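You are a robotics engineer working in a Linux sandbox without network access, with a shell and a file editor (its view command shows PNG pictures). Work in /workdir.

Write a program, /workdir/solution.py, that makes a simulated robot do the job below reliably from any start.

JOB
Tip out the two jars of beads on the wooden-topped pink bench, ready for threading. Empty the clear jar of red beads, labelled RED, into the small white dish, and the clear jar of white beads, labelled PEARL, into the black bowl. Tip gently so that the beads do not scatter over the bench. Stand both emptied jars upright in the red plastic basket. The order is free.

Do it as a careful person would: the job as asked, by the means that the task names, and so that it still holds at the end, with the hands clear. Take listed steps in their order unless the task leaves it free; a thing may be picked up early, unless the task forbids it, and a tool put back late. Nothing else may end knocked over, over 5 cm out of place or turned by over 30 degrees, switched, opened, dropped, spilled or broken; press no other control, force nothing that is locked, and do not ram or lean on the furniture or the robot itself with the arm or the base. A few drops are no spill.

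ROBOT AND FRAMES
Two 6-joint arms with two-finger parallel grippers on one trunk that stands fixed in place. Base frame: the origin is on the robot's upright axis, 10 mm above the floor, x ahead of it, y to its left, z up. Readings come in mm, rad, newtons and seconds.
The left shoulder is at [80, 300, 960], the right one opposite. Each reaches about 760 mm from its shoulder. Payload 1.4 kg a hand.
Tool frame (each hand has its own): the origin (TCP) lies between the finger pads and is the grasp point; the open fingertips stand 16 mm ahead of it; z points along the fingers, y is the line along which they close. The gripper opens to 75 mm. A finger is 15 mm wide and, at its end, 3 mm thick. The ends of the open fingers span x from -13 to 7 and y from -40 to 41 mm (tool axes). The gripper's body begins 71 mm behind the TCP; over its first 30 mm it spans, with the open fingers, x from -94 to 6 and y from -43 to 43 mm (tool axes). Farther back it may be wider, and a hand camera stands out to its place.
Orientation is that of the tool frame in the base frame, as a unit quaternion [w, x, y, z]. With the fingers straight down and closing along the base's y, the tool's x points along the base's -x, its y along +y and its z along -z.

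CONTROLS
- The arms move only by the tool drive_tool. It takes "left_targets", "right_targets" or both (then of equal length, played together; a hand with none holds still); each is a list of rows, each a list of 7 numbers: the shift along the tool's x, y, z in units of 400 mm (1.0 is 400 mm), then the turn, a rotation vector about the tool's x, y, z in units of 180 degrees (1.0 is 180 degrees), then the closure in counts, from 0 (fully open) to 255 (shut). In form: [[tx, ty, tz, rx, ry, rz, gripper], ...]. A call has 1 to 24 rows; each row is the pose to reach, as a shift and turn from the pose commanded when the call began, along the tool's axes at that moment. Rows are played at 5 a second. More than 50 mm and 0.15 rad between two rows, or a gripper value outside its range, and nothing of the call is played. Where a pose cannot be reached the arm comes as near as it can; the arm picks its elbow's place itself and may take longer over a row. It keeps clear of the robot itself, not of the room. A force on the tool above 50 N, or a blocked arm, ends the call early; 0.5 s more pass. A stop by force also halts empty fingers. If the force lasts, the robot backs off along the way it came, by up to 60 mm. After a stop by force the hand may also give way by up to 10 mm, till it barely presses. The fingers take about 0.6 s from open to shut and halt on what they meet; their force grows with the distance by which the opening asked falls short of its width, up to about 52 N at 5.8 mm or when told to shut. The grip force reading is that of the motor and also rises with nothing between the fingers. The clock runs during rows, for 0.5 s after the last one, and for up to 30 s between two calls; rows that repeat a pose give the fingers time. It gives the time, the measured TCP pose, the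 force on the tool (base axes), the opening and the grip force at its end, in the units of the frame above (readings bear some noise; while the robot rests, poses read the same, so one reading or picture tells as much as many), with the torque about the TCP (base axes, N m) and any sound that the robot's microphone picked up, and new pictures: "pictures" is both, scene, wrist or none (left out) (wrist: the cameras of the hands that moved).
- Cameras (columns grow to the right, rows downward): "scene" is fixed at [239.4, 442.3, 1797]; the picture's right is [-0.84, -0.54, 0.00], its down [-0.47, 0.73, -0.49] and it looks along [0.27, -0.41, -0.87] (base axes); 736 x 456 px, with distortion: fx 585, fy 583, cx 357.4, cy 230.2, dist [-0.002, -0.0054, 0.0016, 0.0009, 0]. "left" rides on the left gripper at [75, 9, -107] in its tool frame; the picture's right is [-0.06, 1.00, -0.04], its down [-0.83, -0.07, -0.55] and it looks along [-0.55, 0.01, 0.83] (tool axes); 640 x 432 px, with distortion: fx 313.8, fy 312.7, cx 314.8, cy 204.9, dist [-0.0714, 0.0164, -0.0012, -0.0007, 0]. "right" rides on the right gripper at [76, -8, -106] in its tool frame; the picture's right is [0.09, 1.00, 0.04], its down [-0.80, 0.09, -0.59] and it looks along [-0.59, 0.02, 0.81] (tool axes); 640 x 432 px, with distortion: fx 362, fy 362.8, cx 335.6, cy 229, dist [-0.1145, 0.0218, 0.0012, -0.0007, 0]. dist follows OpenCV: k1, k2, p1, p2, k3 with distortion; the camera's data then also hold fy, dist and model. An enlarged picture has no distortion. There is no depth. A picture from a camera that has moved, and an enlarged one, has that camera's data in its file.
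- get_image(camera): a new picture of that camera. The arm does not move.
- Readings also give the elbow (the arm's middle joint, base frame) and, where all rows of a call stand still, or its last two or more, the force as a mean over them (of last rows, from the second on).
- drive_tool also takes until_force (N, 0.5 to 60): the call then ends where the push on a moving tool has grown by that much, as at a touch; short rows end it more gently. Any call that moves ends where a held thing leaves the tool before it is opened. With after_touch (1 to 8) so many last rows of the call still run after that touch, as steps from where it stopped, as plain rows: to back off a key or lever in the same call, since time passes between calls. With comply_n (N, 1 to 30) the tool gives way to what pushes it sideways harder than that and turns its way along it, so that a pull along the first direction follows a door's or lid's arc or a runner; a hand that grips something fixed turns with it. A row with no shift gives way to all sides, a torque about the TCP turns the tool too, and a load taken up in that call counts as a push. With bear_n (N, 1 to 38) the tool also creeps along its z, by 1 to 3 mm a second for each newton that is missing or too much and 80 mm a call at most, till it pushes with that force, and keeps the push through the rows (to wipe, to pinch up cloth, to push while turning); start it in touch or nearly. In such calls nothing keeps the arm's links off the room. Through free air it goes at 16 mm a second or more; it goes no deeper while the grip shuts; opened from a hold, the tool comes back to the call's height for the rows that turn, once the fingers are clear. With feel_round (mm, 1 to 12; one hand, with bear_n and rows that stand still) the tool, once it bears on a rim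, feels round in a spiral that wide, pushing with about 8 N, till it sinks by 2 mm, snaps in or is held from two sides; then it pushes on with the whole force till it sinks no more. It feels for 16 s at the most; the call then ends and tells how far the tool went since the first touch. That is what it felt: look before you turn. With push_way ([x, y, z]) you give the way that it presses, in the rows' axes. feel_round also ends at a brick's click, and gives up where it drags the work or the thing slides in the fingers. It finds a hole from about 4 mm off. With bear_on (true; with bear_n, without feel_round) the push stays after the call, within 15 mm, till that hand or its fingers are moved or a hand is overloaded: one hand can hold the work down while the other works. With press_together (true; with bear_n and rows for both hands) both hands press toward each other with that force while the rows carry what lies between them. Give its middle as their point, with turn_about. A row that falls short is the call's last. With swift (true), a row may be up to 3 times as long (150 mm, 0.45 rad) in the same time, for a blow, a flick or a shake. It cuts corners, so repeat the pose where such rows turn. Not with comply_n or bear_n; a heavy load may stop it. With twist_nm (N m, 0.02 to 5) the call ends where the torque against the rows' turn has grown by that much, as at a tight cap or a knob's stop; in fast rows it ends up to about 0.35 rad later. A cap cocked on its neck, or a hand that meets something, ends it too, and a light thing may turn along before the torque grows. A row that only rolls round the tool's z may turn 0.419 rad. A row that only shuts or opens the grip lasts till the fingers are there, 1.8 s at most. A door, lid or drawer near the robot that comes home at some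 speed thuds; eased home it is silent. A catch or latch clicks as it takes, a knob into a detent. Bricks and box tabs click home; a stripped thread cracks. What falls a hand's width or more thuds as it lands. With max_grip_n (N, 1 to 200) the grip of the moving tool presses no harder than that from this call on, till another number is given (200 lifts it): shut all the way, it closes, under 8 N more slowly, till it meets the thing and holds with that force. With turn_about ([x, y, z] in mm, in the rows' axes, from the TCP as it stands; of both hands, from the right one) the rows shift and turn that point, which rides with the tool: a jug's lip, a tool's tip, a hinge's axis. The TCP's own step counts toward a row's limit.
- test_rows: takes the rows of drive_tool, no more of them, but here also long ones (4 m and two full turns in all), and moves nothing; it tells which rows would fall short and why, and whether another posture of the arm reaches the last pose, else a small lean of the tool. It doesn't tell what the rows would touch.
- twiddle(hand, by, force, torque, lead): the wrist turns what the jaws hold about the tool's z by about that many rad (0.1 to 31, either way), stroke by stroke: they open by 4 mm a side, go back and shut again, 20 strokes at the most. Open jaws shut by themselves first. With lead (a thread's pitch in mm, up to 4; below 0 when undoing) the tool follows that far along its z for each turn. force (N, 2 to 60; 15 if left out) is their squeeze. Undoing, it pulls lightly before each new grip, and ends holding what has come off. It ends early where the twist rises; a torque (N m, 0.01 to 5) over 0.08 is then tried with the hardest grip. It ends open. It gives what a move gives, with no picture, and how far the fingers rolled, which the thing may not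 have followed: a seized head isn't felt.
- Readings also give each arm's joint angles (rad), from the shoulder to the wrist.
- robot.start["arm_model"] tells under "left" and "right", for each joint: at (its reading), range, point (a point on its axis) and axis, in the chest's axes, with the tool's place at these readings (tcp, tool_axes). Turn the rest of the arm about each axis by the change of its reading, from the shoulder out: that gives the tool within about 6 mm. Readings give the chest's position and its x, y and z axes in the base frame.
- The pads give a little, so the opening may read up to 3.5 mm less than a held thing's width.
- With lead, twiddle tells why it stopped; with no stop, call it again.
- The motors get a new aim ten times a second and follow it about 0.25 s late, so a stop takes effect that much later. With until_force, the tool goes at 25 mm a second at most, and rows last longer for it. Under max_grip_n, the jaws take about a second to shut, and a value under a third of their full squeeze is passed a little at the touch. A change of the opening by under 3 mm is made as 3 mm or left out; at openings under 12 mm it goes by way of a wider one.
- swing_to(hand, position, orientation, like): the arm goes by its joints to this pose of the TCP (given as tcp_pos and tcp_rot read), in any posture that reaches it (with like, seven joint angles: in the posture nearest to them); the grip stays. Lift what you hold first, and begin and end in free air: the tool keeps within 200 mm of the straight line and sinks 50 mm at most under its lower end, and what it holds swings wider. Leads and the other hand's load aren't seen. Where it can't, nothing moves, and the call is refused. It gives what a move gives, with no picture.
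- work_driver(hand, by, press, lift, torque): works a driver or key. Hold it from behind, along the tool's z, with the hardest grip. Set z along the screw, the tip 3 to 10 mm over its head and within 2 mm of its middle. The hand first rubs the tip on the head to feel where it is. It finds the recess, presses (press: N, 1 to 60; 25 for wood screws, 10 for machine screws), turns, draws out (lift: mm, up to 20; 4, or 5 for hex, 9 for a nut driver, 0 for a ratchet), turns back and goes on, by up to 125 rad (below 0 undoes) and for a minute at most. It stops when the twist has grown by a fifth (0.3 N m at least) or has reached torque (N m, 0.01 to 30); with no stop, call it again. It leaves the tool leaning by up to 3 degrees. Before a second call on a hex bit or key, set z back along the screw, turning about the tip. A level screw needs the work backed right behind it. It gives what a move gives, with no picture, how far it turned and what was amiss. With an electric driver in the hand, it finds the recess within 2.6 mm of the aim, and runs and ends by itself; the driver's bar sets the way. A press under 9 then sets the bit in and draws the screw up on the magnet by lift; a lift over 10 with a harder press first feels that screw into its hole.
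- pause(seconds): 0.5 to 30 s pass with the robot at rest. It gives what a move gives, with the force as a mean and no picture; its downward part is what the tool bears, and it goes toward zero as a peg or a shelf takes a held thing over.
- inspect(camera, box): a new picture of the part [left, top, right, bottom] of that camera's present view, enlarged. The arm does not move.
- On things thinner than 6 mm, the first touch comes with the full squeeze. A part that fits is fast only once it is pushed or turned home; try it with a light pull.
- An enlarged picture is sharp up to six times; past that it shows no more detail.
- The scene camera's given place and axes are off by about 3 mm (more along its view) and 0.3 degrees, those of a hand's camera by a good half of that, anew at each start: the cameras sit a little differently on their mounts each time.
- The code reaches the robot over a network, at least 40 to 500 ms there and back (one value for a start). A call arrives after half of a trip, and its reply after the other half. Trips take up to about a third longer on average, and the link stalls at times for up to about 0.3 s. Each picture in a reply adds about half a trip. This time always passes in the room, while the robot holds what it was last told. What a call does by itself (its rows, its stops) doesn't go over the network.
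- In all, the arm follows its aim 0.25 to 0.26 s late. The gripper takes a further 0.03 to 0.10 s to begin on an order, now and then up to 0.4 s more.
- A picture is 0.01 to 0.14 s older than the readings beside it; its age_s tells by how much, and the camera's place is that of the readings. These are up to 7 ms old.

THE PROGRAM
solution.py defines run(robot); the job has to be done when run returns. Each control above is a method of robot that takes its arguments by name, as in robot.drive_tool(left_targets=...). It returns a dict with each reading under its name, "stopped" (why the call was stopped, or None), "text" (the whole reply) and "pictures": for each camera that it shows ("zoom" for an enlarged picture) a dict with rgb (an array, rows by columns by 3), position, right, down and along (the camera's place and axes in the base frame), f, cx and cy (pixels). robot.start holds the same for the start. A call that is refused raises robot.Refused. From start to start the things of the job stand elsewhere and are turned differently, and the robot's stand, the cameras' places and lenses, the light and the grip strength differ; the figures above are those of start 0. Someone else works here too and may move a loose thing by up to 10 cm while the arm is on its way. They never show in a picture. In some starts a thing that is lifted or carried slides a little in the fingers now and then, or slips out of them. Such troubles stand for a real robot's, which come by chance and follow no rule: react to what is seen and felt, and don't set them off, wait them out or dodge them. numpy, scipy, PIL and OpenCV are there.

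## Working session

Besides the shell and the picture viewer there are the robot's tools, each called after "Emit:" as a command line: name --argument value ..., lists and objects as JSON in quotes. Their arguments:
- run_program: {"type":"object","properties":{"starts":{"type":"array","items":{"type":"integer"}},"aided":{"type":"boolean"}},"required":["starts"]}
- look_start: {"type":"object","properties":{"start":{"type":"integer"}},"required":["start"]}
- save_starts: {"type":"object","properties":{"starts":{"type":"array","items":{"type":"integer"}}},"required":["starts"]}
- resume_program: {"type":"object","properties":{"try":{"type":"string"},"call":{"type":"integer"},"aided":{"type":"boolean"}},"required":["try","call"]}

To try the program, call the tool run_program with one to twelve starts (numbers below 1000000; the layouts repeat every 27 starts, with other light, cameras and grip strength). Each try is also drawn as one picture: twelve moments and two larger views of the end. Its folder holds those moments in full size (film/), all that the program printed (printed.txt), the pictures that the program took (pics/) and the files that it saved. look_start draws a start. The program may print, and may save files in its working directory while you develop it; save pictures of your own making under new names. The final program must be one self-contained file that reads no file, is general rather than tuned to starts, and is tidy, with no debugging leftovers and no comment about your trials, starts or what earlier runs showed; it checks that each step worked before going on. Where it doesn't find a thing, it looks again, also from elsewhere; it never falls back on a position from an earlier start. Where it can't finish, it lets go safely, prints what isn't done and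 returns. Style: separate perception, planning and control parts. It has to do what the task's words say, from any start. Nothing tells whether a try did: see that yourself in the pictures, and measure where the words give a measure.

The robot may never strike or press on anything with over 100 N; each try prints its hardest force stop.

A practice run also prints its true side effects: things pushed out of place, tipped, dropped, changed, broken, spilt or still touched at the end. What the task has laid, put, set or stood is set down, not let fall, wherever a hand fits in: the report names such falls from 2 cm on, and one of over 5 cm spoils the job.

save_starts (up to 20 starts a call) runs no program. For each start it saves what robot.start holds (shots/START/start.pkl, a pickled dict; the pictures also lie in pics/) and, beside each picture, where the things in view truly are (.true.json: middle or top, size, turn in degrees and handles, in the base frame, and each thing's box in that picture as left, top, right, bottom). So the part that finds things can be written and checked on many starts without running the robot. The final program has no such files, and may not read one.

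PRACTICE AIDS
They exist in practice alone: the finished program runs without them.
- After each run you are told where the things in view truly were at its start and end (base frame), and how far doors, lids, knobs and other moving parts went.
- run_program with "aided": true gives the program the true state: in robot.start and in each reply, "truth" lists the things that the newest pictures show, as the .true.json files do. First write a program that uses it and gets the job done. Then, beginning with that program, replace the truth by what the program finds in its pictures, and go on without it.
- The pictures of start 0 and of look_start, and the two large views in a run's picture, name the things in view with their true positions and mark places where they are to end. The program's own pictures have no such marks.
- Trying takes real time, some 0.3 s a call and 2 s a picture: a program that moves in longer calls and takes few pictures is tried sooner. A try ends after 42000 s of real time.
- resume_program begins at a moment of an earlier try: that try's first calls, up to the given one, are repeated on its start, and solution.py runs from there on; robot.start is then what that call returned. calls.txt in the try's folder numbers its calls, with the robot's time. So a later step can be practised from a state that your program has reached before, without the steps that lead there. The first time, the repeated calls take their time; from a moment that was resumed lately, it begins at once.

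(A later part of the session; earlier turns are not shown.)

View /workdir/dev/m0.png

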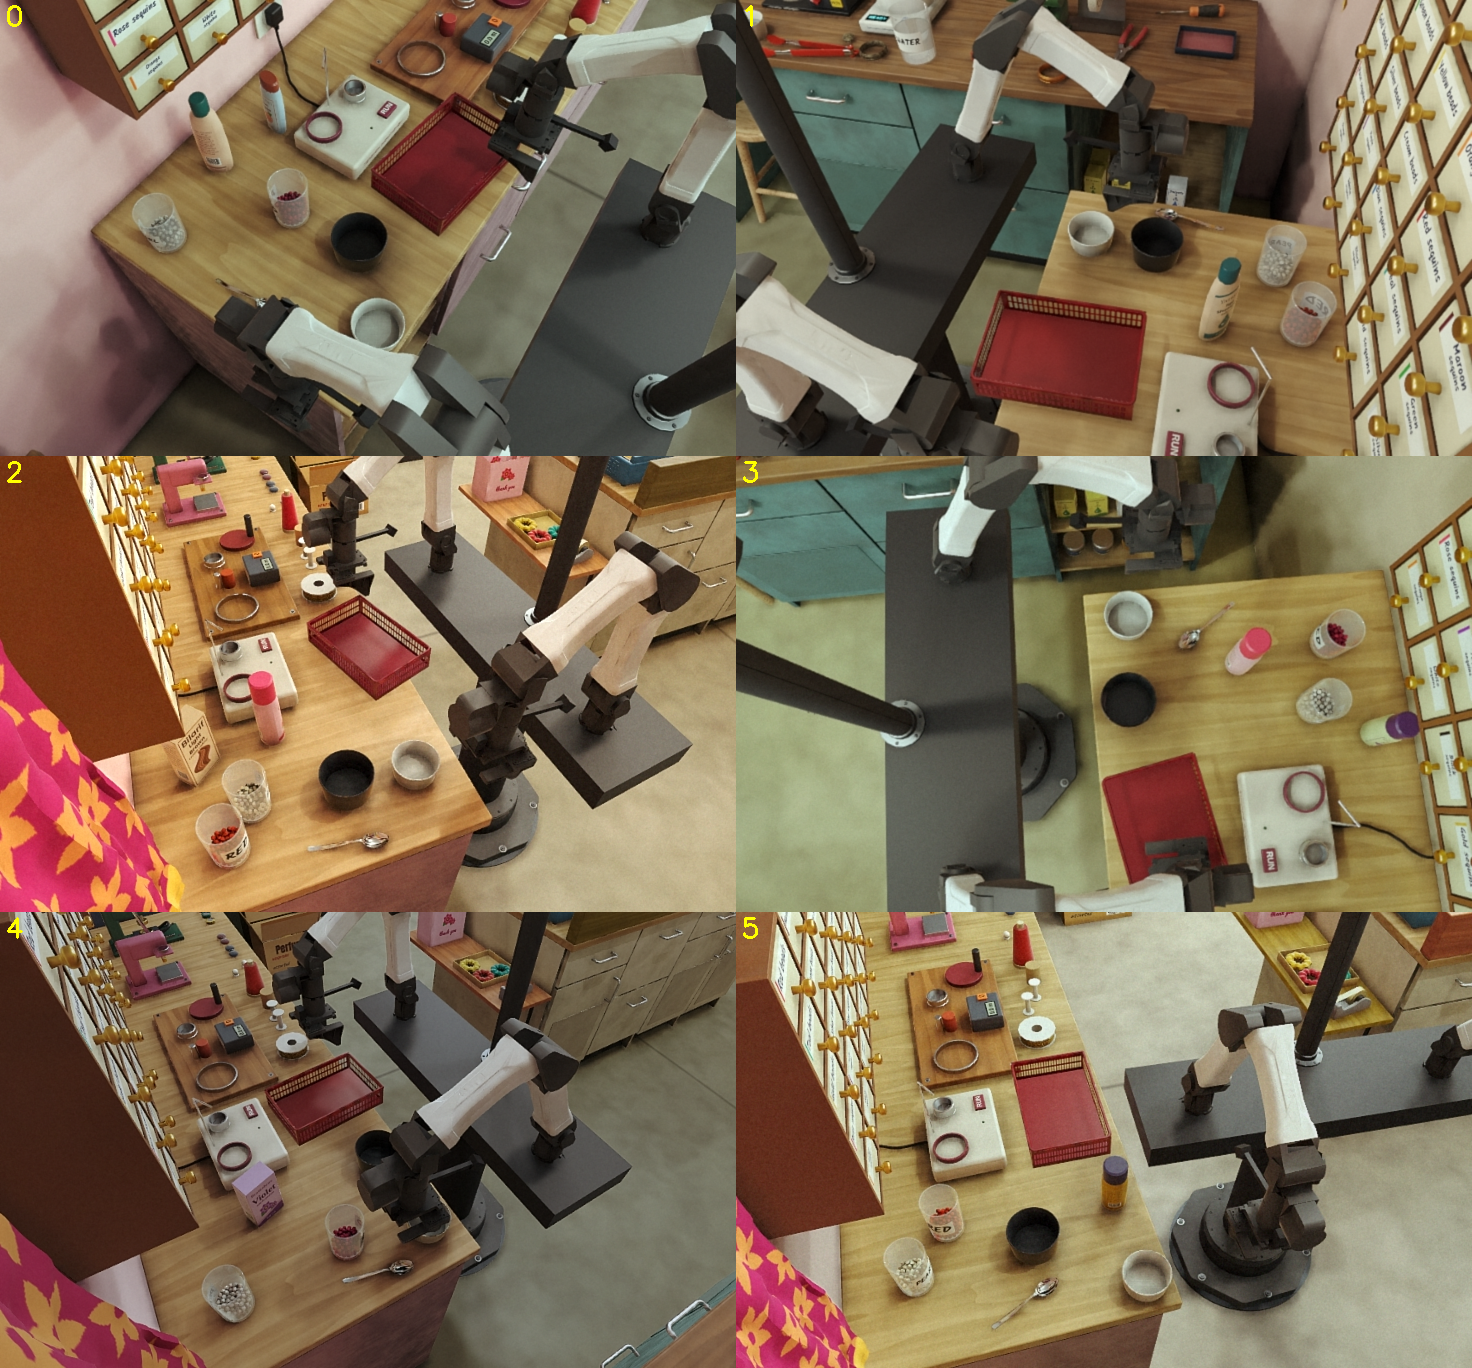

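View /workdir/dev/m1.png

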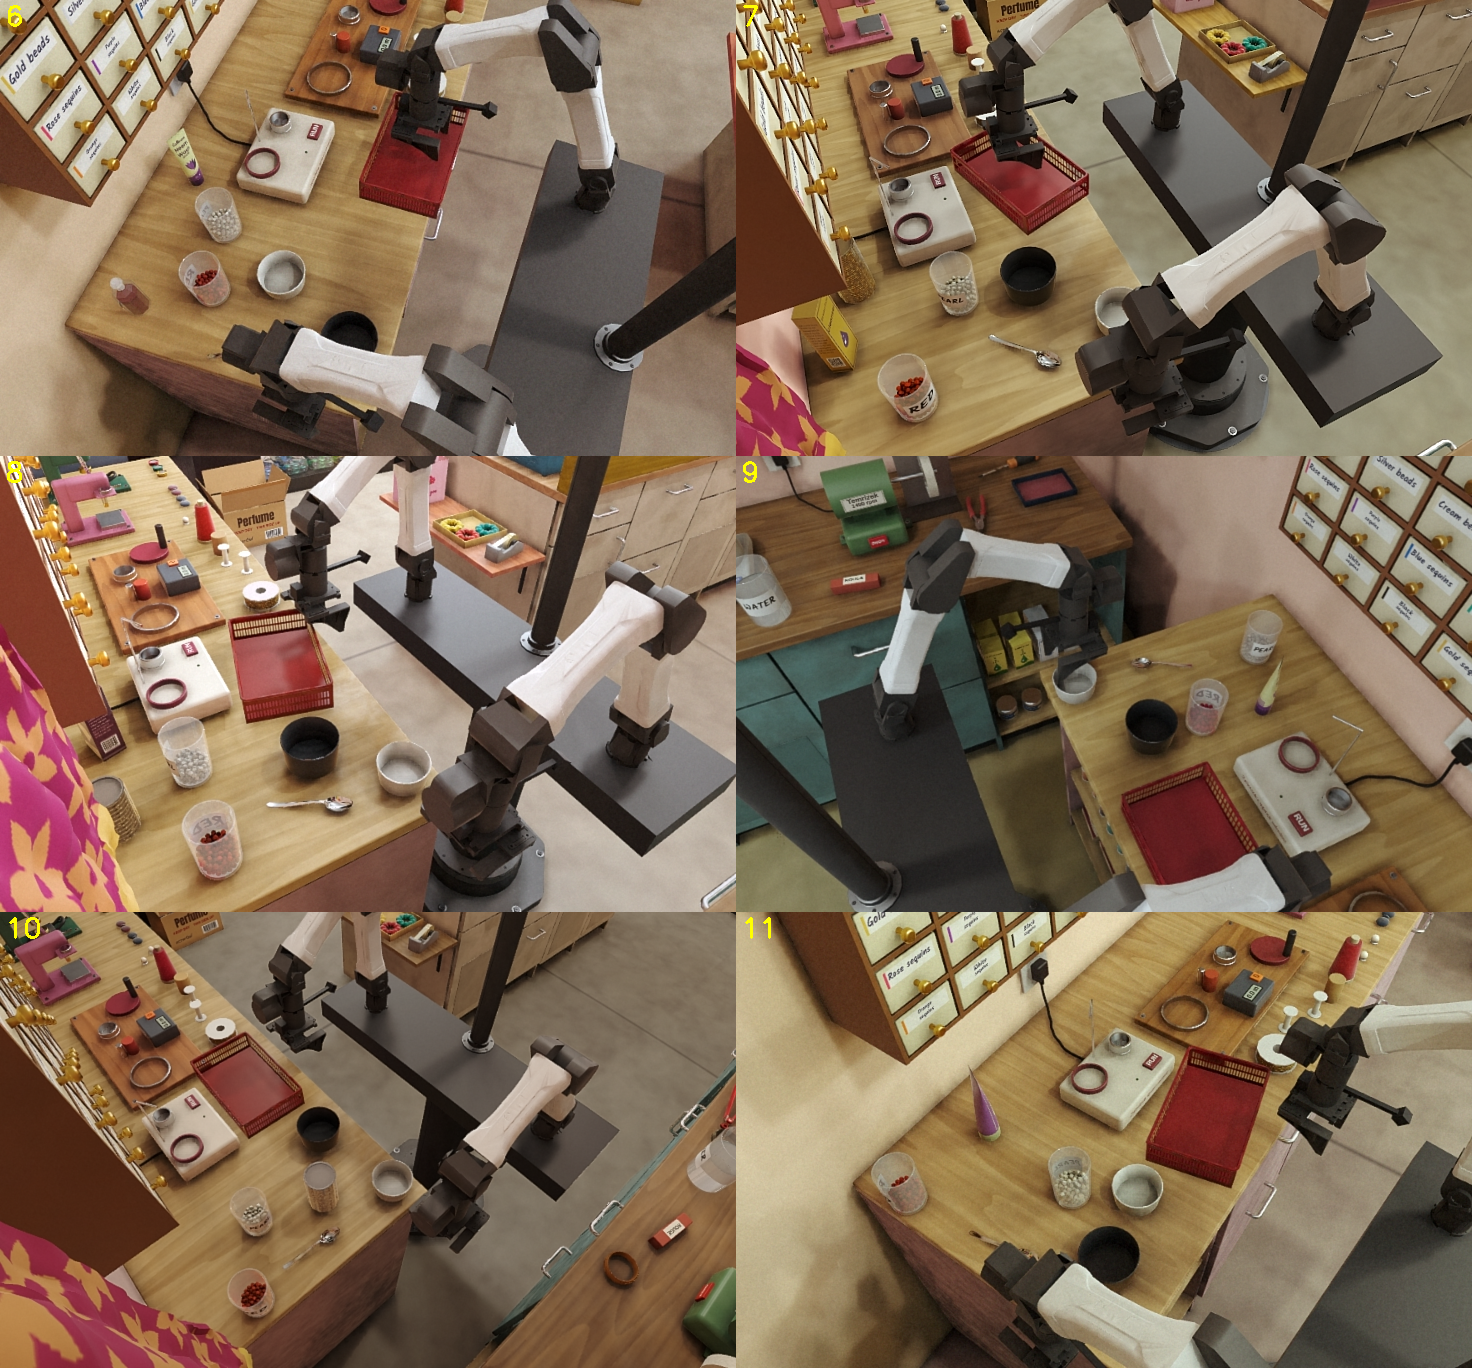

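View /workdir/dev/m2.png

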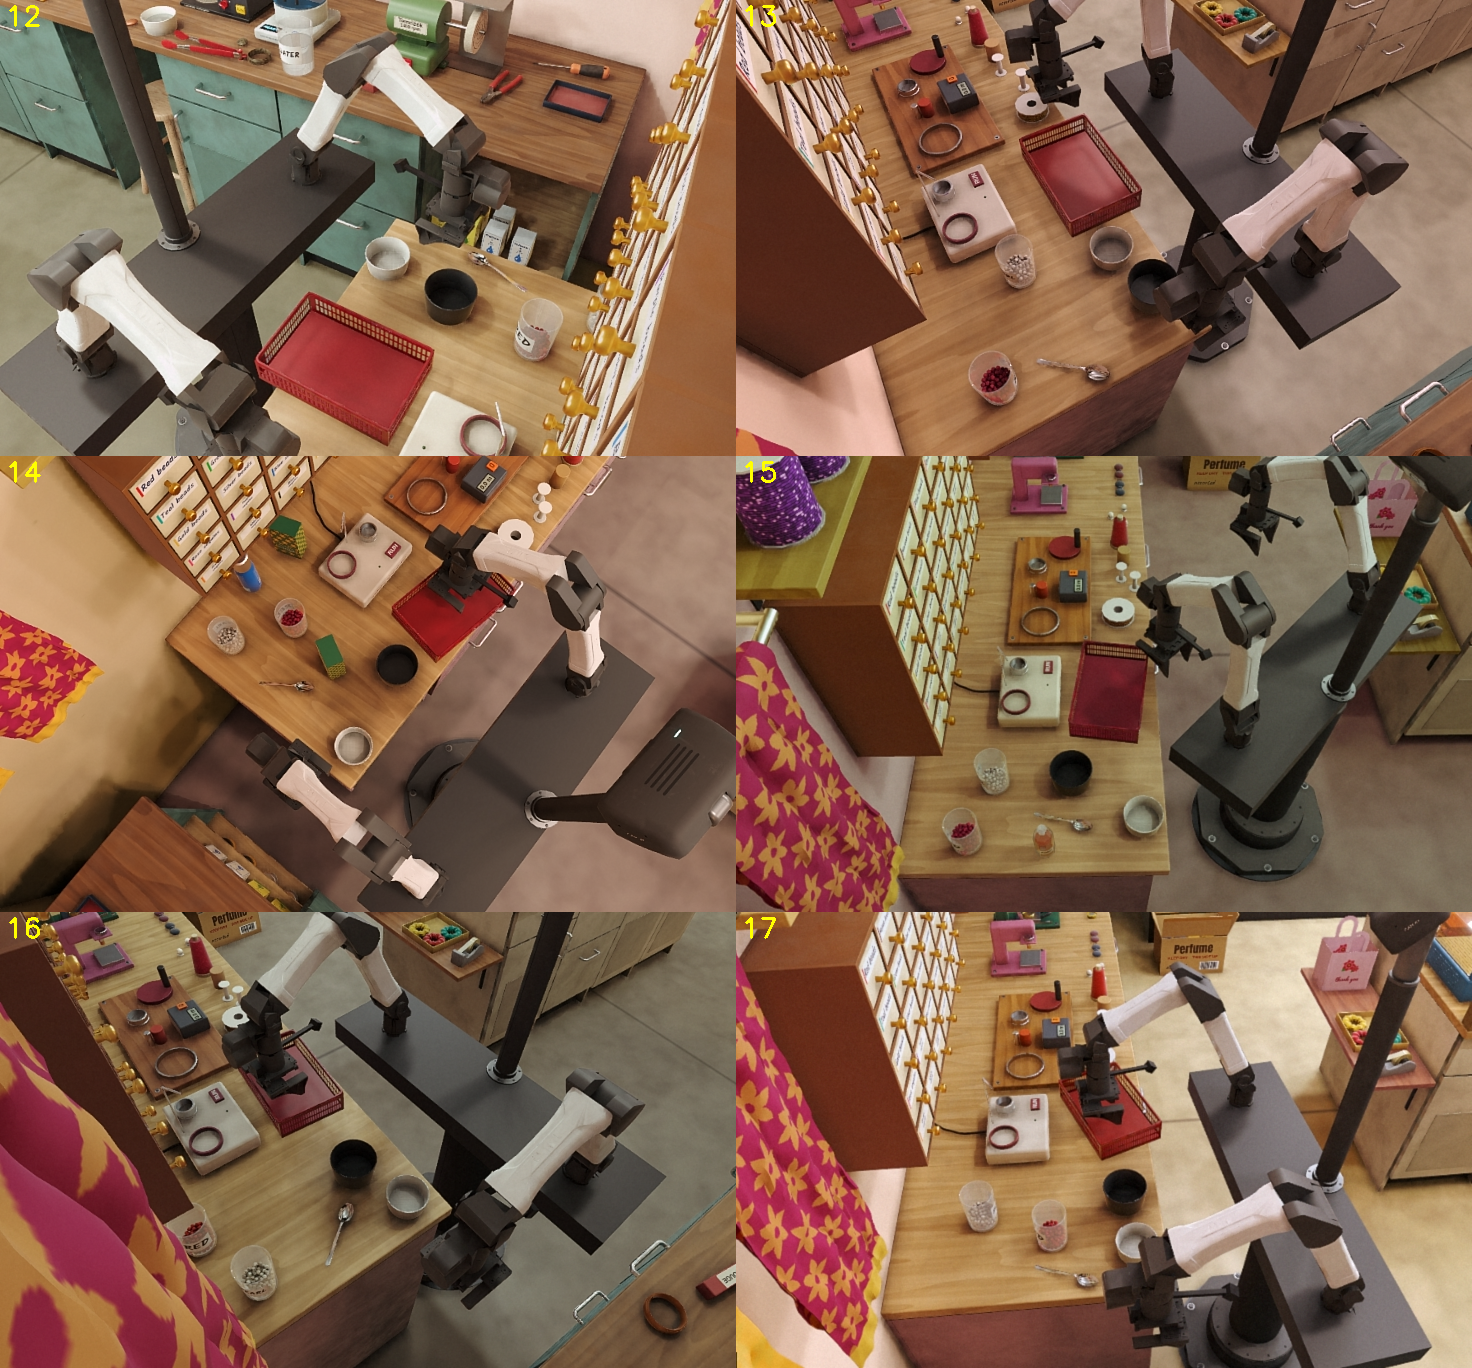

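View /workdir/dev/m3.png

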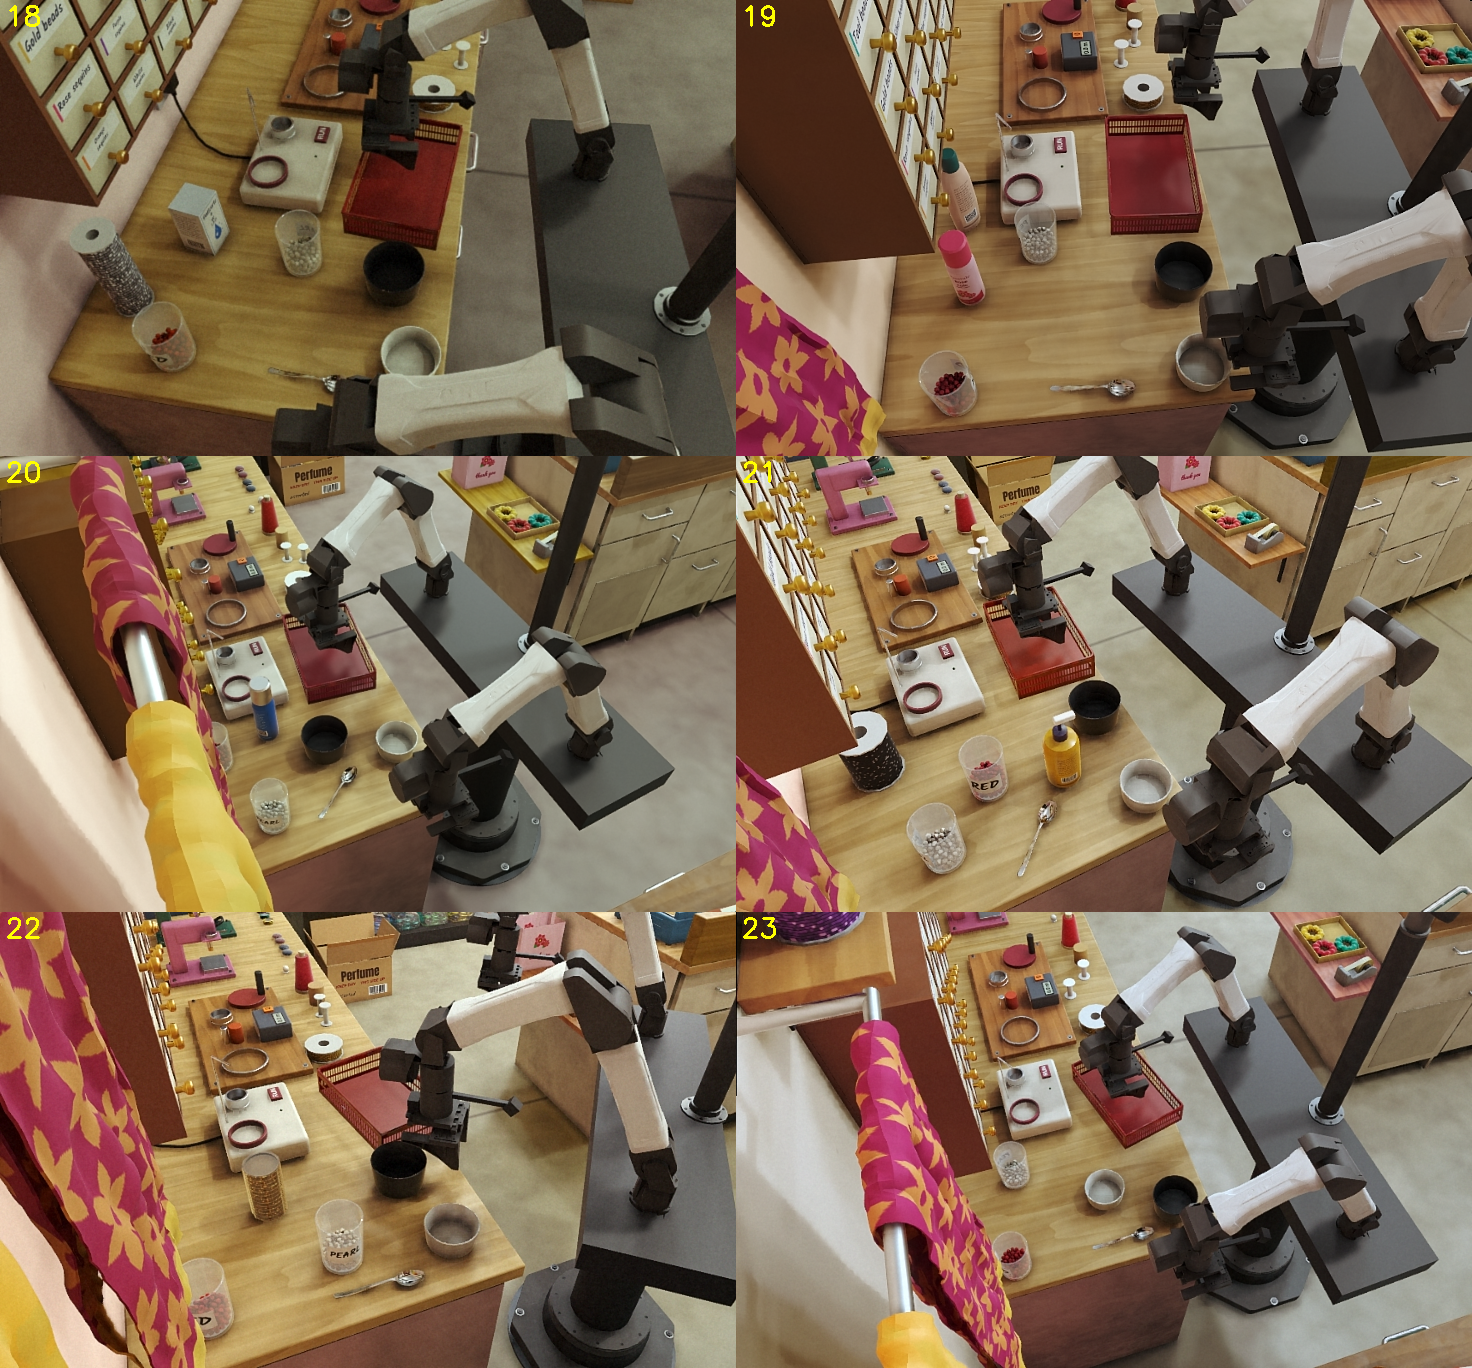

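View /workdir/dev/m4.png

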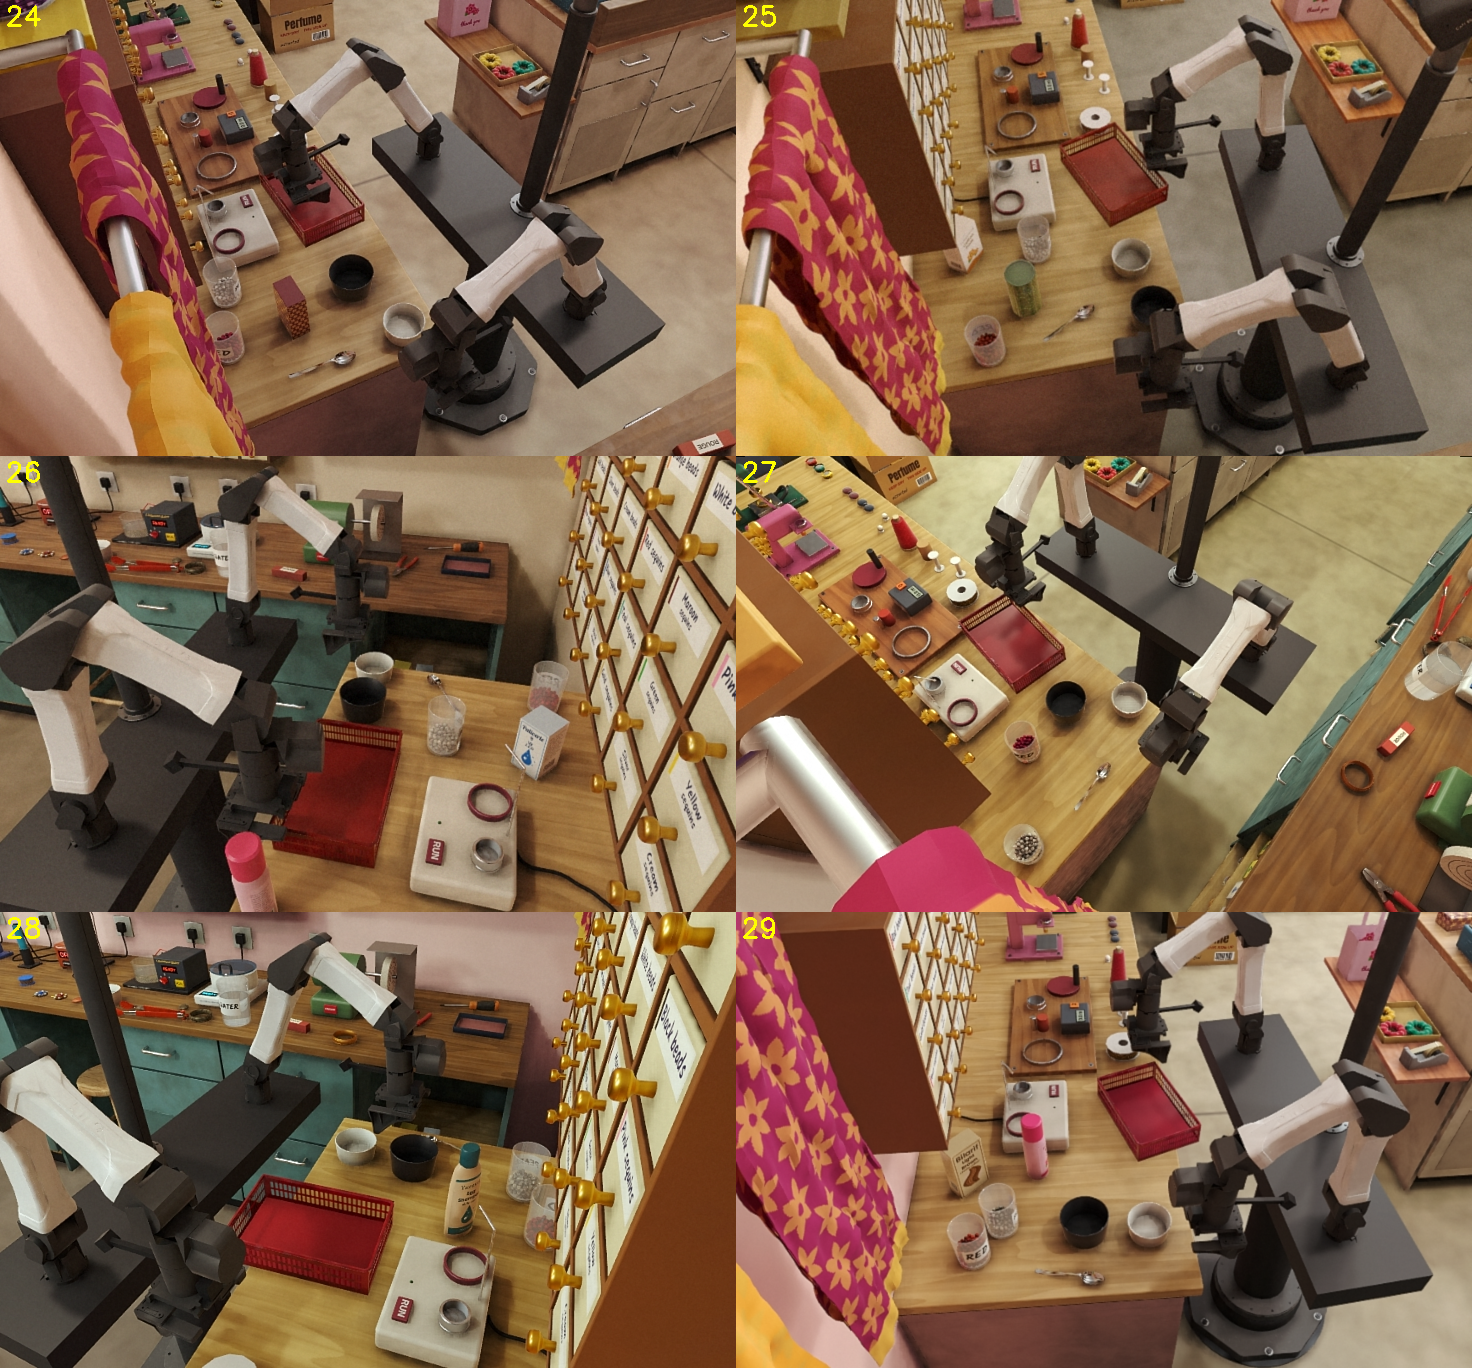

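```bash
cd /workdir; cat > dev/tab.py <<'E'
import json,pickle,numpy as np,sys
for s in range(int(sys.argv[1]),int(sys.argv[2])):
    T={t['name']:t for t in json.load(open(f'shots/{s}/pics/000_scene.true.json'))['things']}
    d=pickle.load(open(f'shots/{s}/start.pkl','rb'))
    o=f'{s:2d} '
    for n in ['red bead jar','bead dish','pearl bead jar','tint bowl','plastic basket']:
        t=T.get(n)
        if t: o+='%4d,%4d (%d,%d,%d)|'%(*t['centre'][:2],*t['size'])
        else: o+=' none |'
    o+=' y%d z%d'%(T['plastic basket']['yaw'],T['plastic basket']['foot_top_z'][0])
    o+=' cam%s'%np.round(d['pictures']['scene']['position']).astype(int).tolist()
    print(o)
E
python3 dev/tab.py 0 40
```

```text
 0  653,  28 (72,70,100)| 394, 139 (90,88,40)| 814, 195 (72,70,100)| 504,  25 (100,98,55)| 458,-219 (170,260,60)| y171 z840 cam[239, 442, 1797]
 1  784, 110 (72,70,100)| 373, 198 (90,88,40)| 729, 224 (72,70,100)| 502, 202 (100,98,55)| 406, -67 (170,260,60)| y-83 z850 cam[600, -509, 1753]
 2  804, 231 (72,70,100)| 447, 229 (90,88,40)| 744, 167 (72,70,100)| 576, 207 (100,98,55)| 385, -97 (161,247,57)| y14 z843 cam[760, 654, 1656]
 3  768, 100 (72,70,100)| 390, 171 (90,88,40)| 726, -22 (72,70,100)| 378,   8 (100,98,55)| 429,-239 (170,260,60)| y-168 z855 cam[343, -156, 1936]
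 4  562, 268 (72,70,100)| 401, 313 (90,88,40)| 794, 271 (72,70,100)| 405, 123 (100,98,55)| 426, -97 (160,244,56)| y-85 z846 cam[718, 645, 1687]Traceback (most recent call last):
  File "/workdir/dev/tab.py", line 10, in <module>
    o+=' y%d z%d'%(T['plastic basket']['yaw'],T['plastic basket']['foot_top_z'][0])
                   ~^^^^^^^^^^^^^^^^^^
KeyError: 'plastic basket'
```

```bash
cd /workdir; cat > dev/tab.py <<'E'
import json,pickle,numpy as np,sys
def truth(s):
    T={}
    for c in ['left','right','scene']:
        for t in json.load(open(f'shots/{s}/pics/000_{c}.true.json'))['things']: T[t['name']]=t
    return T
if __name__=='__main__':
  for s in range(int(sys.argv[1]),int(sys.argv[2])):
    T=truth(s)
    d=pickle.load(open(f'shots/{s}/start.pkl','rb'))
    o=f'{s:2d} '
    for n in ['red bead jar','bead dish','pearl bead jar','tint bowl']:
        t=T.get(n)
        if t: o+='%4d,%4d (%d,%d)|'%(*t['centre'][:2],*t['size'][1:])
        else: o+=' none |'
    b=T.get('narrow red basket')
    if b: o+=' %d,%d,%d (%d,%d) y%d'%(*b['top'],*b['size'],b['yaw'])
    w=T.get('thread spool winder')
    if w: o+=' w%d'%w['yaw']
    o+=' L%s'%np.round(d['left_tcp_pos']).astype(int).tolist()
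    print(o)
E
python3 dev/tab.py 0 40; python3 - <<'E'
import sys; sys.path.insert(0,'/workdir/dev')
from tab import truth
import collections
c=collections.defaultdict(list)
for s in range(40):
    for n,t in truth(s).items(): c[n].append((s,t.get('size')))
for n,v in c.items():
    if v[0][1]: print(n,len(v),v[0])
E
```

```text
 0  653,  28 (70,100)| 394, 139 (88,40)| 814, 195 (70,100)| 504,  25 (98,55)| 458,-219,844 (158,248) y171 w-92 L[399, 297, 885]
 1  784, 110 (70,100)| 373, 198 (88,40)| 729, 224 (70,100)| 502, 202 (98,55)| 406,-67,854 (158,248) y-83 w-85 L[393, 303, 892]
 2  804, 231 (70,100)| 447, 229 (88,40)| 744, 167 (70,100)| 576, 207 (98,55)| 385,-97,847 (150,235) y14 w-95 L[302, 300, 891]
 3  768, 100 (70,100)| 390, 171 (88,40)| 726, -22 (70,100)| 378,   8 (98,55)| 429,-239,859 (158,248) y-168 w-89 L[397, 300, 885]
 4  562, 268 (70,100)| 401, 313 (88,40)| 794, 271 (70,100)| 405, 123 (98,55)| 426,-97,850 (148,233) y-85 L[397, 301, 886]
 5  263,-865 (70,100)| 447,-515 (88,40)| 366,-929 (70,100)| 331,-704 (98,55)| 21,-605,846 (158,248) y-88 L[396, 302, 886]
 6  689, 180 (70,100)| 574, 109 (88,40)| 734,  53 (70,100)| 405, 182 (98,55)| 439,-254,860 (158,248) y4 w-84 L[397, 299, 886]
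 7  758, 148 (70,100)| 396, 139 (88,40)| 642, -13 (70,100)| 515,   7 (98,55)| 443,-258,851 (158,248) y-161 w-89 L[398, 298, 886]
 8  742, 107 (70,100)| 424, 128 (88,40)| 717, -71 (70,100)| 533,  11 (98,55)| 475,-225,861 (158,248) y-18 w-93 L[395, 300, 889]
 9  614,  55 (70,100)| 419, 239 (88,40)| 816, 161 (70,100)| 506,  72 (98,55)| 463,-175,861 (158,248) y178 w-91 L[398, 300, 886]
10  816, 160 (70,100)| 446, 156 (88,40)| 718,  24 (70,100)| 479, -54 (98,55)| 521,-290,862 (158,248) y177 w-92 L[397, 303, 885]
11  821, 286 (70,100)| 512,  17 (88,40)| 605,  87 (70,100)| 462, 152 (98,55)| 512,-204,851 (158,248) y-161 w-84 L[394, 301, 892]
12  686, 173 (70,100)| 361, 186 (88,40)| 782, 292 (70,100)| 514, 167 (98,55)| 437,-61,851 (158,248) y95 w-84 L[397, 300, 885]
13  724, 246 (70,100)| 415,  88 (88,40)| 604,  47 (70,100)| 385, 207 (98,55)| 389,-123,855 (164,258) y-178 L[306, 302, 884]
14  701,  23 (70,100)| 390, 166 (88,40)| 794, 155 (70,100)| 432, -48 (98,55)| 426,-264,853 (158,248) y170 w-89 L[398, 297, 886]
15  342, 923 (70,100)|  89, 621 (88,40)| 407, 782 (70,100)| 281, 654 (98,55)| 378,416,844 (161,253) y36 w-46 L[300, 244, 886]
16  774, -89 (70,100)| 396, 110 (88,40)| 728,  60 (70,100)| 433, -20 (98,55)| 402,-314,848 (158,248) y172 w-95 L[398, 300, 885]
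17  606,  32 (70,100)| 432,  94 (88,40)| 753, -51 (70,100)| 429, -43 (98,55)| 414,-318,850 (158,248) y-165 w-96 L[398, 297, 887]
18  752, 126 (70,100)| 386, 118 (88,40)| 577, -58 (70,100)| 420, -24 (98,55)| 412,-237,854 (158,248) y171 w-95 L[397, 303, 891]
19  817, 305 (70,100)| 422, 288 (88,40)| 681,  35 (70,100)| 431, 122 (98,55)| 459,-113,857 (158,248) y-2 w-89 L[307, 298, 885]
20  779, -39 (70,100)| 418, 103 (88,40)| 723, 144 (70,100)| 556,  32 (98,55)| 433,-211,848 (158,248) y170 w-94 L[398, 302, 885]
21  683, -18 (70,100)| 460, 140 (88,40)| 796,  64 (70,100)| 444, -53 (98,55)| 449,-290,854 (158,248) y171 w-95 L[397, 300, 888]
22  663, 733 (70,100)| 369, 476 (88,40)| 523, 568 (70,100)| 492, 374 (98,55)| 590,177,845 (158,248) y-129 w-51 L[398, 302, 884]
23  791, 146 (70,100)| 558,  43 (88,40)| 740, -70 (70,100)| 418, 121 (98,55)| 420,-204,858 (158,248) y-167 w-92 L[399, 296, 885]
24  773,   5 (70,100)| 429, 148 (88,40)| 724,-128 (70,100)| 467, -11 (98,55)| 427,-297,858 (158,248) y-179 w-96 L[397, 302, 884]
25  784, 172 (70,100)| 463, -22 (88,40)| 678, -76 (70,100)| 432, 123 (98,55)| 480,-284,856 (158,248) y25 w-85 L[397, 299, 886]
26  811, 186 (70,100)| 426, 226 (88,40)| 605,  25 (70,100)| 426,  98 (98,55)| 441,-139,851 (158,248) y-1 w-92 L[306, 301, 885]
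27  653,  28 (70,100)| 394, 139 (88,40)| 814, 195 (70,100)| 504,  25 (98,55)| 458,-219,844 (158,248) y171 w-92 L[398, 299, 885]
28  784, 110 (70,100)| 373, 198 (88,40)| 729, 224 (70,100)| 502, 202 (98,55)| 406,-67,854 (158,248) y-83 w-85 L[393, 303, 886]
29  804, 231 (70,100)| 447, 229 (88,40)| 744, 167 (70,100)| 576, 207 (98,55)| 385,-97,847 (150,235) y14 w-95 L[303, 300, 890]
30  768, 100 (70,100)| 390, 171 (88,40)| 726, -22 (70,100)| 378,   8 (98,55)| 429,-239,859 (158,248) y-168 w-89 L[397, 297, 886]
31  562, 268 (70,100)| 401, 313 (88,40)| 794, 271 (70,100)| 405, 123 (98,55)| 426,-97,850 (148,233) y-85 L[397, 299, 886]
32  263,-865 (70,100)| 447,-515 (88,40)| 366,-929 (70,100)| 331,-704 (98,55)| 21,-605,846 (158,248) y-88 L[396, 302, 886]
33  689, 180 (70,100)| 574, 109 (88,40)| 734,  53 (70,100)| 405, 182 (98,55)| 439,-254,860 (158,248) y4 w-84 L[398, 298, 887]
34  758, 148 (70,100)| 396, 139 (88,40)| 642, -13 (70,100)| 515,   7 (98,55)| 443,-258,851 (158,248) y-161 w-89 L[397, 303, 886]
35  742, 107 (70,100)| 424, 128 (88,40)| 717, -71 (70,100)| 533,  11 (98,55)| 473,-228,861 (158,248) y-17 w-93 L[393, 300, 889]
36  614,  55 (70,100)| 419, 239 (88,40)| 816, 161 (70,100)| 506,  72 (98,55)| 463,-176,861 (158,248) y177 w-91 L[398, 302, 884]
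37  816, 160 (70,100)| 446, 156 (88,40)| 718,  24 (70,100)| 479, -54 (98,55)| 521,-290,862 (158,248) y177 w-92 L[397, 303, 885]
38  821, 286 (70,100)| 512,  17 (88,40)| 605,  87 (70,100)| 462, 152 (98,55)| 512,-204,851 (158,248) y-161 w-84 L[394, 301, 892]
39  686, 173 (70,100)| 361, 186 (88,40)| 782, 292 (70,100)| 514, 167 (98,55)| 437,-61,851 (158,248) y95 w-84 L[397, 303, 885]
red bead jar 40 (0, [72.0, 70.0, 100.0])
bead dish 40 (0, [90.0, 88.0, 40.0])
narrow red basket 40 (0, [158.0, 248.0])
pearl bead jar 40 (0, [72.0, 70.0, 100.0])
tint bowl 40 (0, [100.0, 98.0, 55.0])
plastic basket 38 (0, [170.0, 260.0, 60.0])
lace roll 37 (0, [90.0, 85.0, 29.0])
bead spoon 39 (0, [136.0, 28.0, 14.0])
empty spool 33 (0, [32.0, 32.0, 59.0])
thread spool winder 35 (0, [200.0, 150.0, 203.0])
card core 12 (0, [40.0, 40.0, 55.0])
shampoo bottle 2 (1, [66.0, 37.0, 195.0])
talc tin 5 (3, [48.0, 48.0, 170.0])
perfume box 4 (4, [70.0, 42.0, 125.0])
thread cone 5 (4, [62.0, 62.0, 111.0])
attar decanter 2 (6, [45.0, 45.0, 120.0])
face wash tube 2 (9, [43.0, 29.0, 152.0])
bangle set 4 (10, [67.0, 67.0, 110.0])
broad bangle 6 (10, [68.0, 72.0, 18.0])
body spray can 2 (20, [48.0, 48.0, 170.0])
lotion pump bottle 1 (21, [61.0, 61.0, 159.0])
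```

```bash
cd /workdir; cat > solution.py <<'E'
import numpy as np, pickle, time, os
from scipy.spatial.transform import Rotation as Rot
def quat(R):
    q=Rot.from_matrix(R).as_quat(); return [float(q[3]),float(q[0]),float(q[1]),float(q[2])]
def toolR(head,pitch,roll=0):
    h,p=np.radians([head,pitch])
    z=np.array([np.cos(h)*np.cos(p),np.sin(h)*np.cos(p),-np.sin(p)]); y=np.array([-np.sin(h),np.cos(h),0]); x=np.cross(y,z)
    return np.c_[x,y,z]@Rot.from_rotvec([0,0,np.radians(roll)]).as_matrix()
def run(robot):
    log=[('start',{},robot.start)]
    def call(n,**k):
        t=time.time()
        try: r=getattr(robot,n)(**k)
        except robot.Refused as e:
            print('REFUSED',n,k,e); return None
        log.append((n,k,r)); print('>>',n,{a:b for a,b in k.items() if 'targets' not in a},'%.1fs'%(time.time()-t))
        print('  ',{a:r.get(a) for a in ['t','stopped','left_tcp_pos','left_tcp_rot','left_joint angles','left_wrist_force']})
        return r
    print(os.getcwd(),os.listdir('.'),os.cpu_count())
    T={t['name']:t for t in robot.start['truth']} if isinstance(robot.start['truth'],list) else robot.start['truth']
    print(str(robot.start['truth'])[:600])
    r=call('inspect',camera='scene',box=[230,150,350,240]); print(r['text']); print({k:(v if k!='rgb' else v.shape) for k,v in r['pictures']['zoom'].items()})
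    call('inspect',camera='scene',box=[100,180,220,270])
    call('inspect',camera='scene',box=[460,30,660,200])
    r=call('drive_tool',left_targets=[[0,0,-k*0.1,0,0,0,0] for k in range(1,6)],right_targets=[[0,0,-k*0.1,0,0,0,0] for k in range(1,6)],pictures='both'); print(r['text'])
    for pos,hp in [((420,250,1100),(-10,80,0)),((450,100,1100),(-10,70,0)),((600,150,1080),(-15,40,0)),((600,150,1080),(-15,10,90)),((600,150,1080),(-15,10,-90))]:
        r=call('swing_to',hand='left',position=list(pos),orientation=quat(toolR(*hp)))
        if r: print(r['text'][-300:])
        call('get_image',camera='left'); r=call('get_image',camera='scene')
        c=r['pictures']['scene']; p=np.array(pos)-toolR(*hp)[:,2]*100-c['position']
        u=c['cx']+c['f']*(p@c['right'])/(p@c['along']); v=c['cy']+c['f']*(p@c['down'])/(p@c['along'])
        call('inspect',camera='scene',box=[int(max(0,u-150)),int(max(0,v-120)),int(min(736,u+150)),int(min(456,v+120))])
    pickle.dump(log,open('log.pkl','wb'))
E
```

```text
(no output)
```

Emit:
run_program --starts '[0]' --aided true

```text
start 0: the program ran to its end; ended at 10 s after 24 calls; force stops 0; side effects: none; picture: runs/003_start0/film.png
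truly, at the start (base frame, mm): red bead jar middle [653.0, 28.0, 890.0], turned 134.0 degrees; bead dish middle [394.0, 139.0, 860.0], turned 30.0 degrees; narrow red basket top [458.0, -219.0, 844.0], turned 171.0 degrees; pearl bead jar middle [814.0, 195.0, 890.0], turned 171.0 degrees; tint bowl middle [504.0, 25.0, 868.0], turned 13.0 degrees; plastic basket middle [458.0, -219.0, 870.0], turned 171.0 degrees; lace roll middle [427.0, -470.0, 855.0], turned 131.0 degrees; bead spoon middle [618.0, 209.0, 847.0], turned -176.0 degrees; empty spool middle [375.0, -547.0, 870.0], turned 161.0 degrees; spool winder switch middle [615.0, -250.0, 892.0], slid to -0.0 (shut 0.0, open 2.0); empty spool middle [403.0, -618.0, 870.0], turned 178.0 degrees; lace bench second upper drawer middle [481.0, -398.0, 574.0], slid to 0.0 (shut 0.0, open 340.0); lace meter zero key middle [544.0, -585.0, 902.0], slid to -0.0 (shut 0.0, open 2.0); thread spool winder middle [662.0, -196.0, 942.0], turned -92.0 degrees; spool winder spindle middle [690.0, -247.0, 901.0], turned to -0.0 degrees (shut 0.0, open 360.0); card core middle [391.0, -688.0, 868.0], turned 178.0 degrees
truly, at the end (base frame, mm): red bead jar middle [653.0, 28.0, 890.0], turned 134.0 degrees; bead dish middle [394.0, 139.0, 860.0], turned 30.0 degrees; narrow red basket top [458.0, -219.0, 844.0], turned 171.0 degrees; pearl bead jar middle [814.0, 195.0, 890.0], turned 171.0 degrees; tint bowl middle [504.0, 25.0, 868.0], turned 13.0 degrees; bead spoon middle [618.0, 209.0, 847.0], turned -176.0 degrees; plastic basket middle [458.0, -219.0, 870.0], turned 171.0 degrees; lace roll middle [427.0, -470.0, 855.0], turned 131.0 degrees; sequin packet middle [860.0, 101.0, 1178.0], turned -115.0 degrees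; orange sequins drawer middle [860.0, 97.0, 1187.0], slid to 0.0 (shut 0.0, open 115.0); shampoo bottle middle [842.0, 14.0, 939.0], turned 24.0 degrees; empty spool middle [375.0, -547.0, 870.0], turned 161.0 degrees; white sequins drawer middle [857.0, -15.0, 1187.0], slid to 0.0 (shut 0.0, open 115.0); rose sequins drawer middle [860.0, 97.0, 1265.0], slid to 0.0 (shut 0.0, open 115.0); sequin packet middle [867.0, 93.0, 1256.0], turned -89.0 degrees; spool winder switch middle [615.0, -250.0, 892.0], slid to -0.0 (shut 0.0, open 2.0)
truly, parts that move: spool winder switch slides from 0 (shut) to 2 (open) mm: -0 at the start, -0 to -0 on the way, -0 at the end; lace bench second upper drawer slides from 0 (shut) to 340 (open) mm: 0 at the start, 0 to 0 on the way, 0 at the end; lace meter zero key slides from 0 (shut) to 2 (open) mm: -0 at the start, -0 to -0 on the way, -0 at the end; spool winder spindle turns from 0 (shut) to 360 (open) degrees: -0 at the start, -0 to -0 on the way, -0 at the end; orange sequins drawer slides from 0 (shut) to 115 (open) mm: 0 at the start, 0 to 0 on the way, 0 at the end; white sequins drawer slides from 0 (shut) to 115 (open) mm: 0 at the start, 0 to 0 on the way, 0 at the end; rose sequins drawer slides from 0 (shut) to 115 (open) mm: 0 at the start, 0 to 0 on the way, 0 at the end
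cp_rot': None, 'left_joint angles': None, 'left_wrist_force': None}
>> swing_to {'hand': 'left', 'position': [600, 150, 1080], 'orientation': [0.5099576972426347, 0.6077439177599802, 0.46633830987729874, 0.39130430382187736]} 2.2s
   {'t': 7.2, 'stopped': None, 'left_tcp_pos': [602.8, 150.7, 1075.1], 'left_tcp_rot': [0.507, 0.611, 0.468, 0.388], 'left_joint angles': [0.38, 0.29, 0.0, 1.901, -0.431, 1.686, -1.55], 'left_wrist_force': [5.9, -1.9, 0.6]}
.9, -0.5, -2.3]
right_wrist_torque: [-0.01, -0.05, -0.01]
right_opening: 75.0
right_grasp_force: 0.0
right_joint angles: [0.0, 0.077, 0.0, 1.531, 1.527, 1.576, 0.0]
right_elbow: [99.9, -299.8, 1223.1]
chest position: [-0.1, -0.1, 960.0]
chest axes: [[1.0, 0.0, 0.0], [0.0, 1.0, 0.0], [0.0, 0.0, 1.0]]
>> get_image {'camera': 'left'} 1.0s
   {'t': None, 'stopped': None, 'left_tcp_pos': None, 'left_tcp_rot': None, 'left_joint angles': None, 'left_wrist_force': None}
>> get_image {'camera': 'scene'} 1.1s
   {'t': None, 'stopped': None, 'left_tcp_pos': None, 'left_tcp_rot': None, 'left_joint angles': None, 'left_wrist_force': None}
>> inspect {'camera': 'scene', 'box': [148, 126, 448, 366]} 1.0s
   {'t': None, 'stopped': None, 'left_tcp_pos': None, 'left_tcp_rot': None, 'left_joint angles': None, 'left_wrist_force': None}
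>> swing_to {'hand': 'left', 'position': [600, 150, 1080], 'orientation': [0.39130430382187753, -0.4663383098772987, 0.6077439177599805, -0.5099576972426347]} 2.8s
   {'t': 9.7, 'stopped': None, 'left_tcp_pos': [602.1, 148.6, 1074.9], 'left_tcp_rot': [0.39, -0.468, 0.61, -0.507], 'left_joint angles': [0.168, 0.286, 0.0, 1.909, -0.44, 1.482, 1.552], 'left_wrist_force': [3.6, -0.9, 0.1]}
3.2, -0.9, -3.3]
right_wrist_torque: [-0.01, -0.04, 0.02]
right_opening: 75.0
right_grasp_force: 0.1
right_joint angles: [0.0, 0.077, 0.0, 1.531, 1.527, 1.576, 0.0]
right_elbow: [99.9, -299.8, 1223.1]
chest position: [-0.1, -0.1, 960.0]
chest axes: [[1.0, 0.0, 0.0], [0.0, 1.0, 0.0], [0.0, 0.0, 1.0]]
>> get_image {'camera': 'left'} 0.9s
   {'t': None, 'stopped': None, 'left_tcp_pos': None, 'left_tcp_rot': None, 'left_joint angles': None, 'left_wrist_force': None}
>> get_image {'camera': 'scene'} 1.1s
   {'t': None, 'stopped': None, 'left_tcp_pos': None, 'left_tcp_rot': None, 'left_joint angles': None, 'left_wrist_force': None}
>> inspect {'camera': 'scene', 'box': [148, 126, 448, 366]} 1.0s
   {'t': None, 'stopped': None, 'left_tcp_pos': None, 'left_tcp_rot': None, 'left_joint angles': None, 'left_wrist_force': None}
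```

```bash
cd /workdir; ls; ls tries/* | head -40
```

```text
dev
pics
runs
shots
solution.py
start0ls: cannot access 'tries/*': No such file or directory
```

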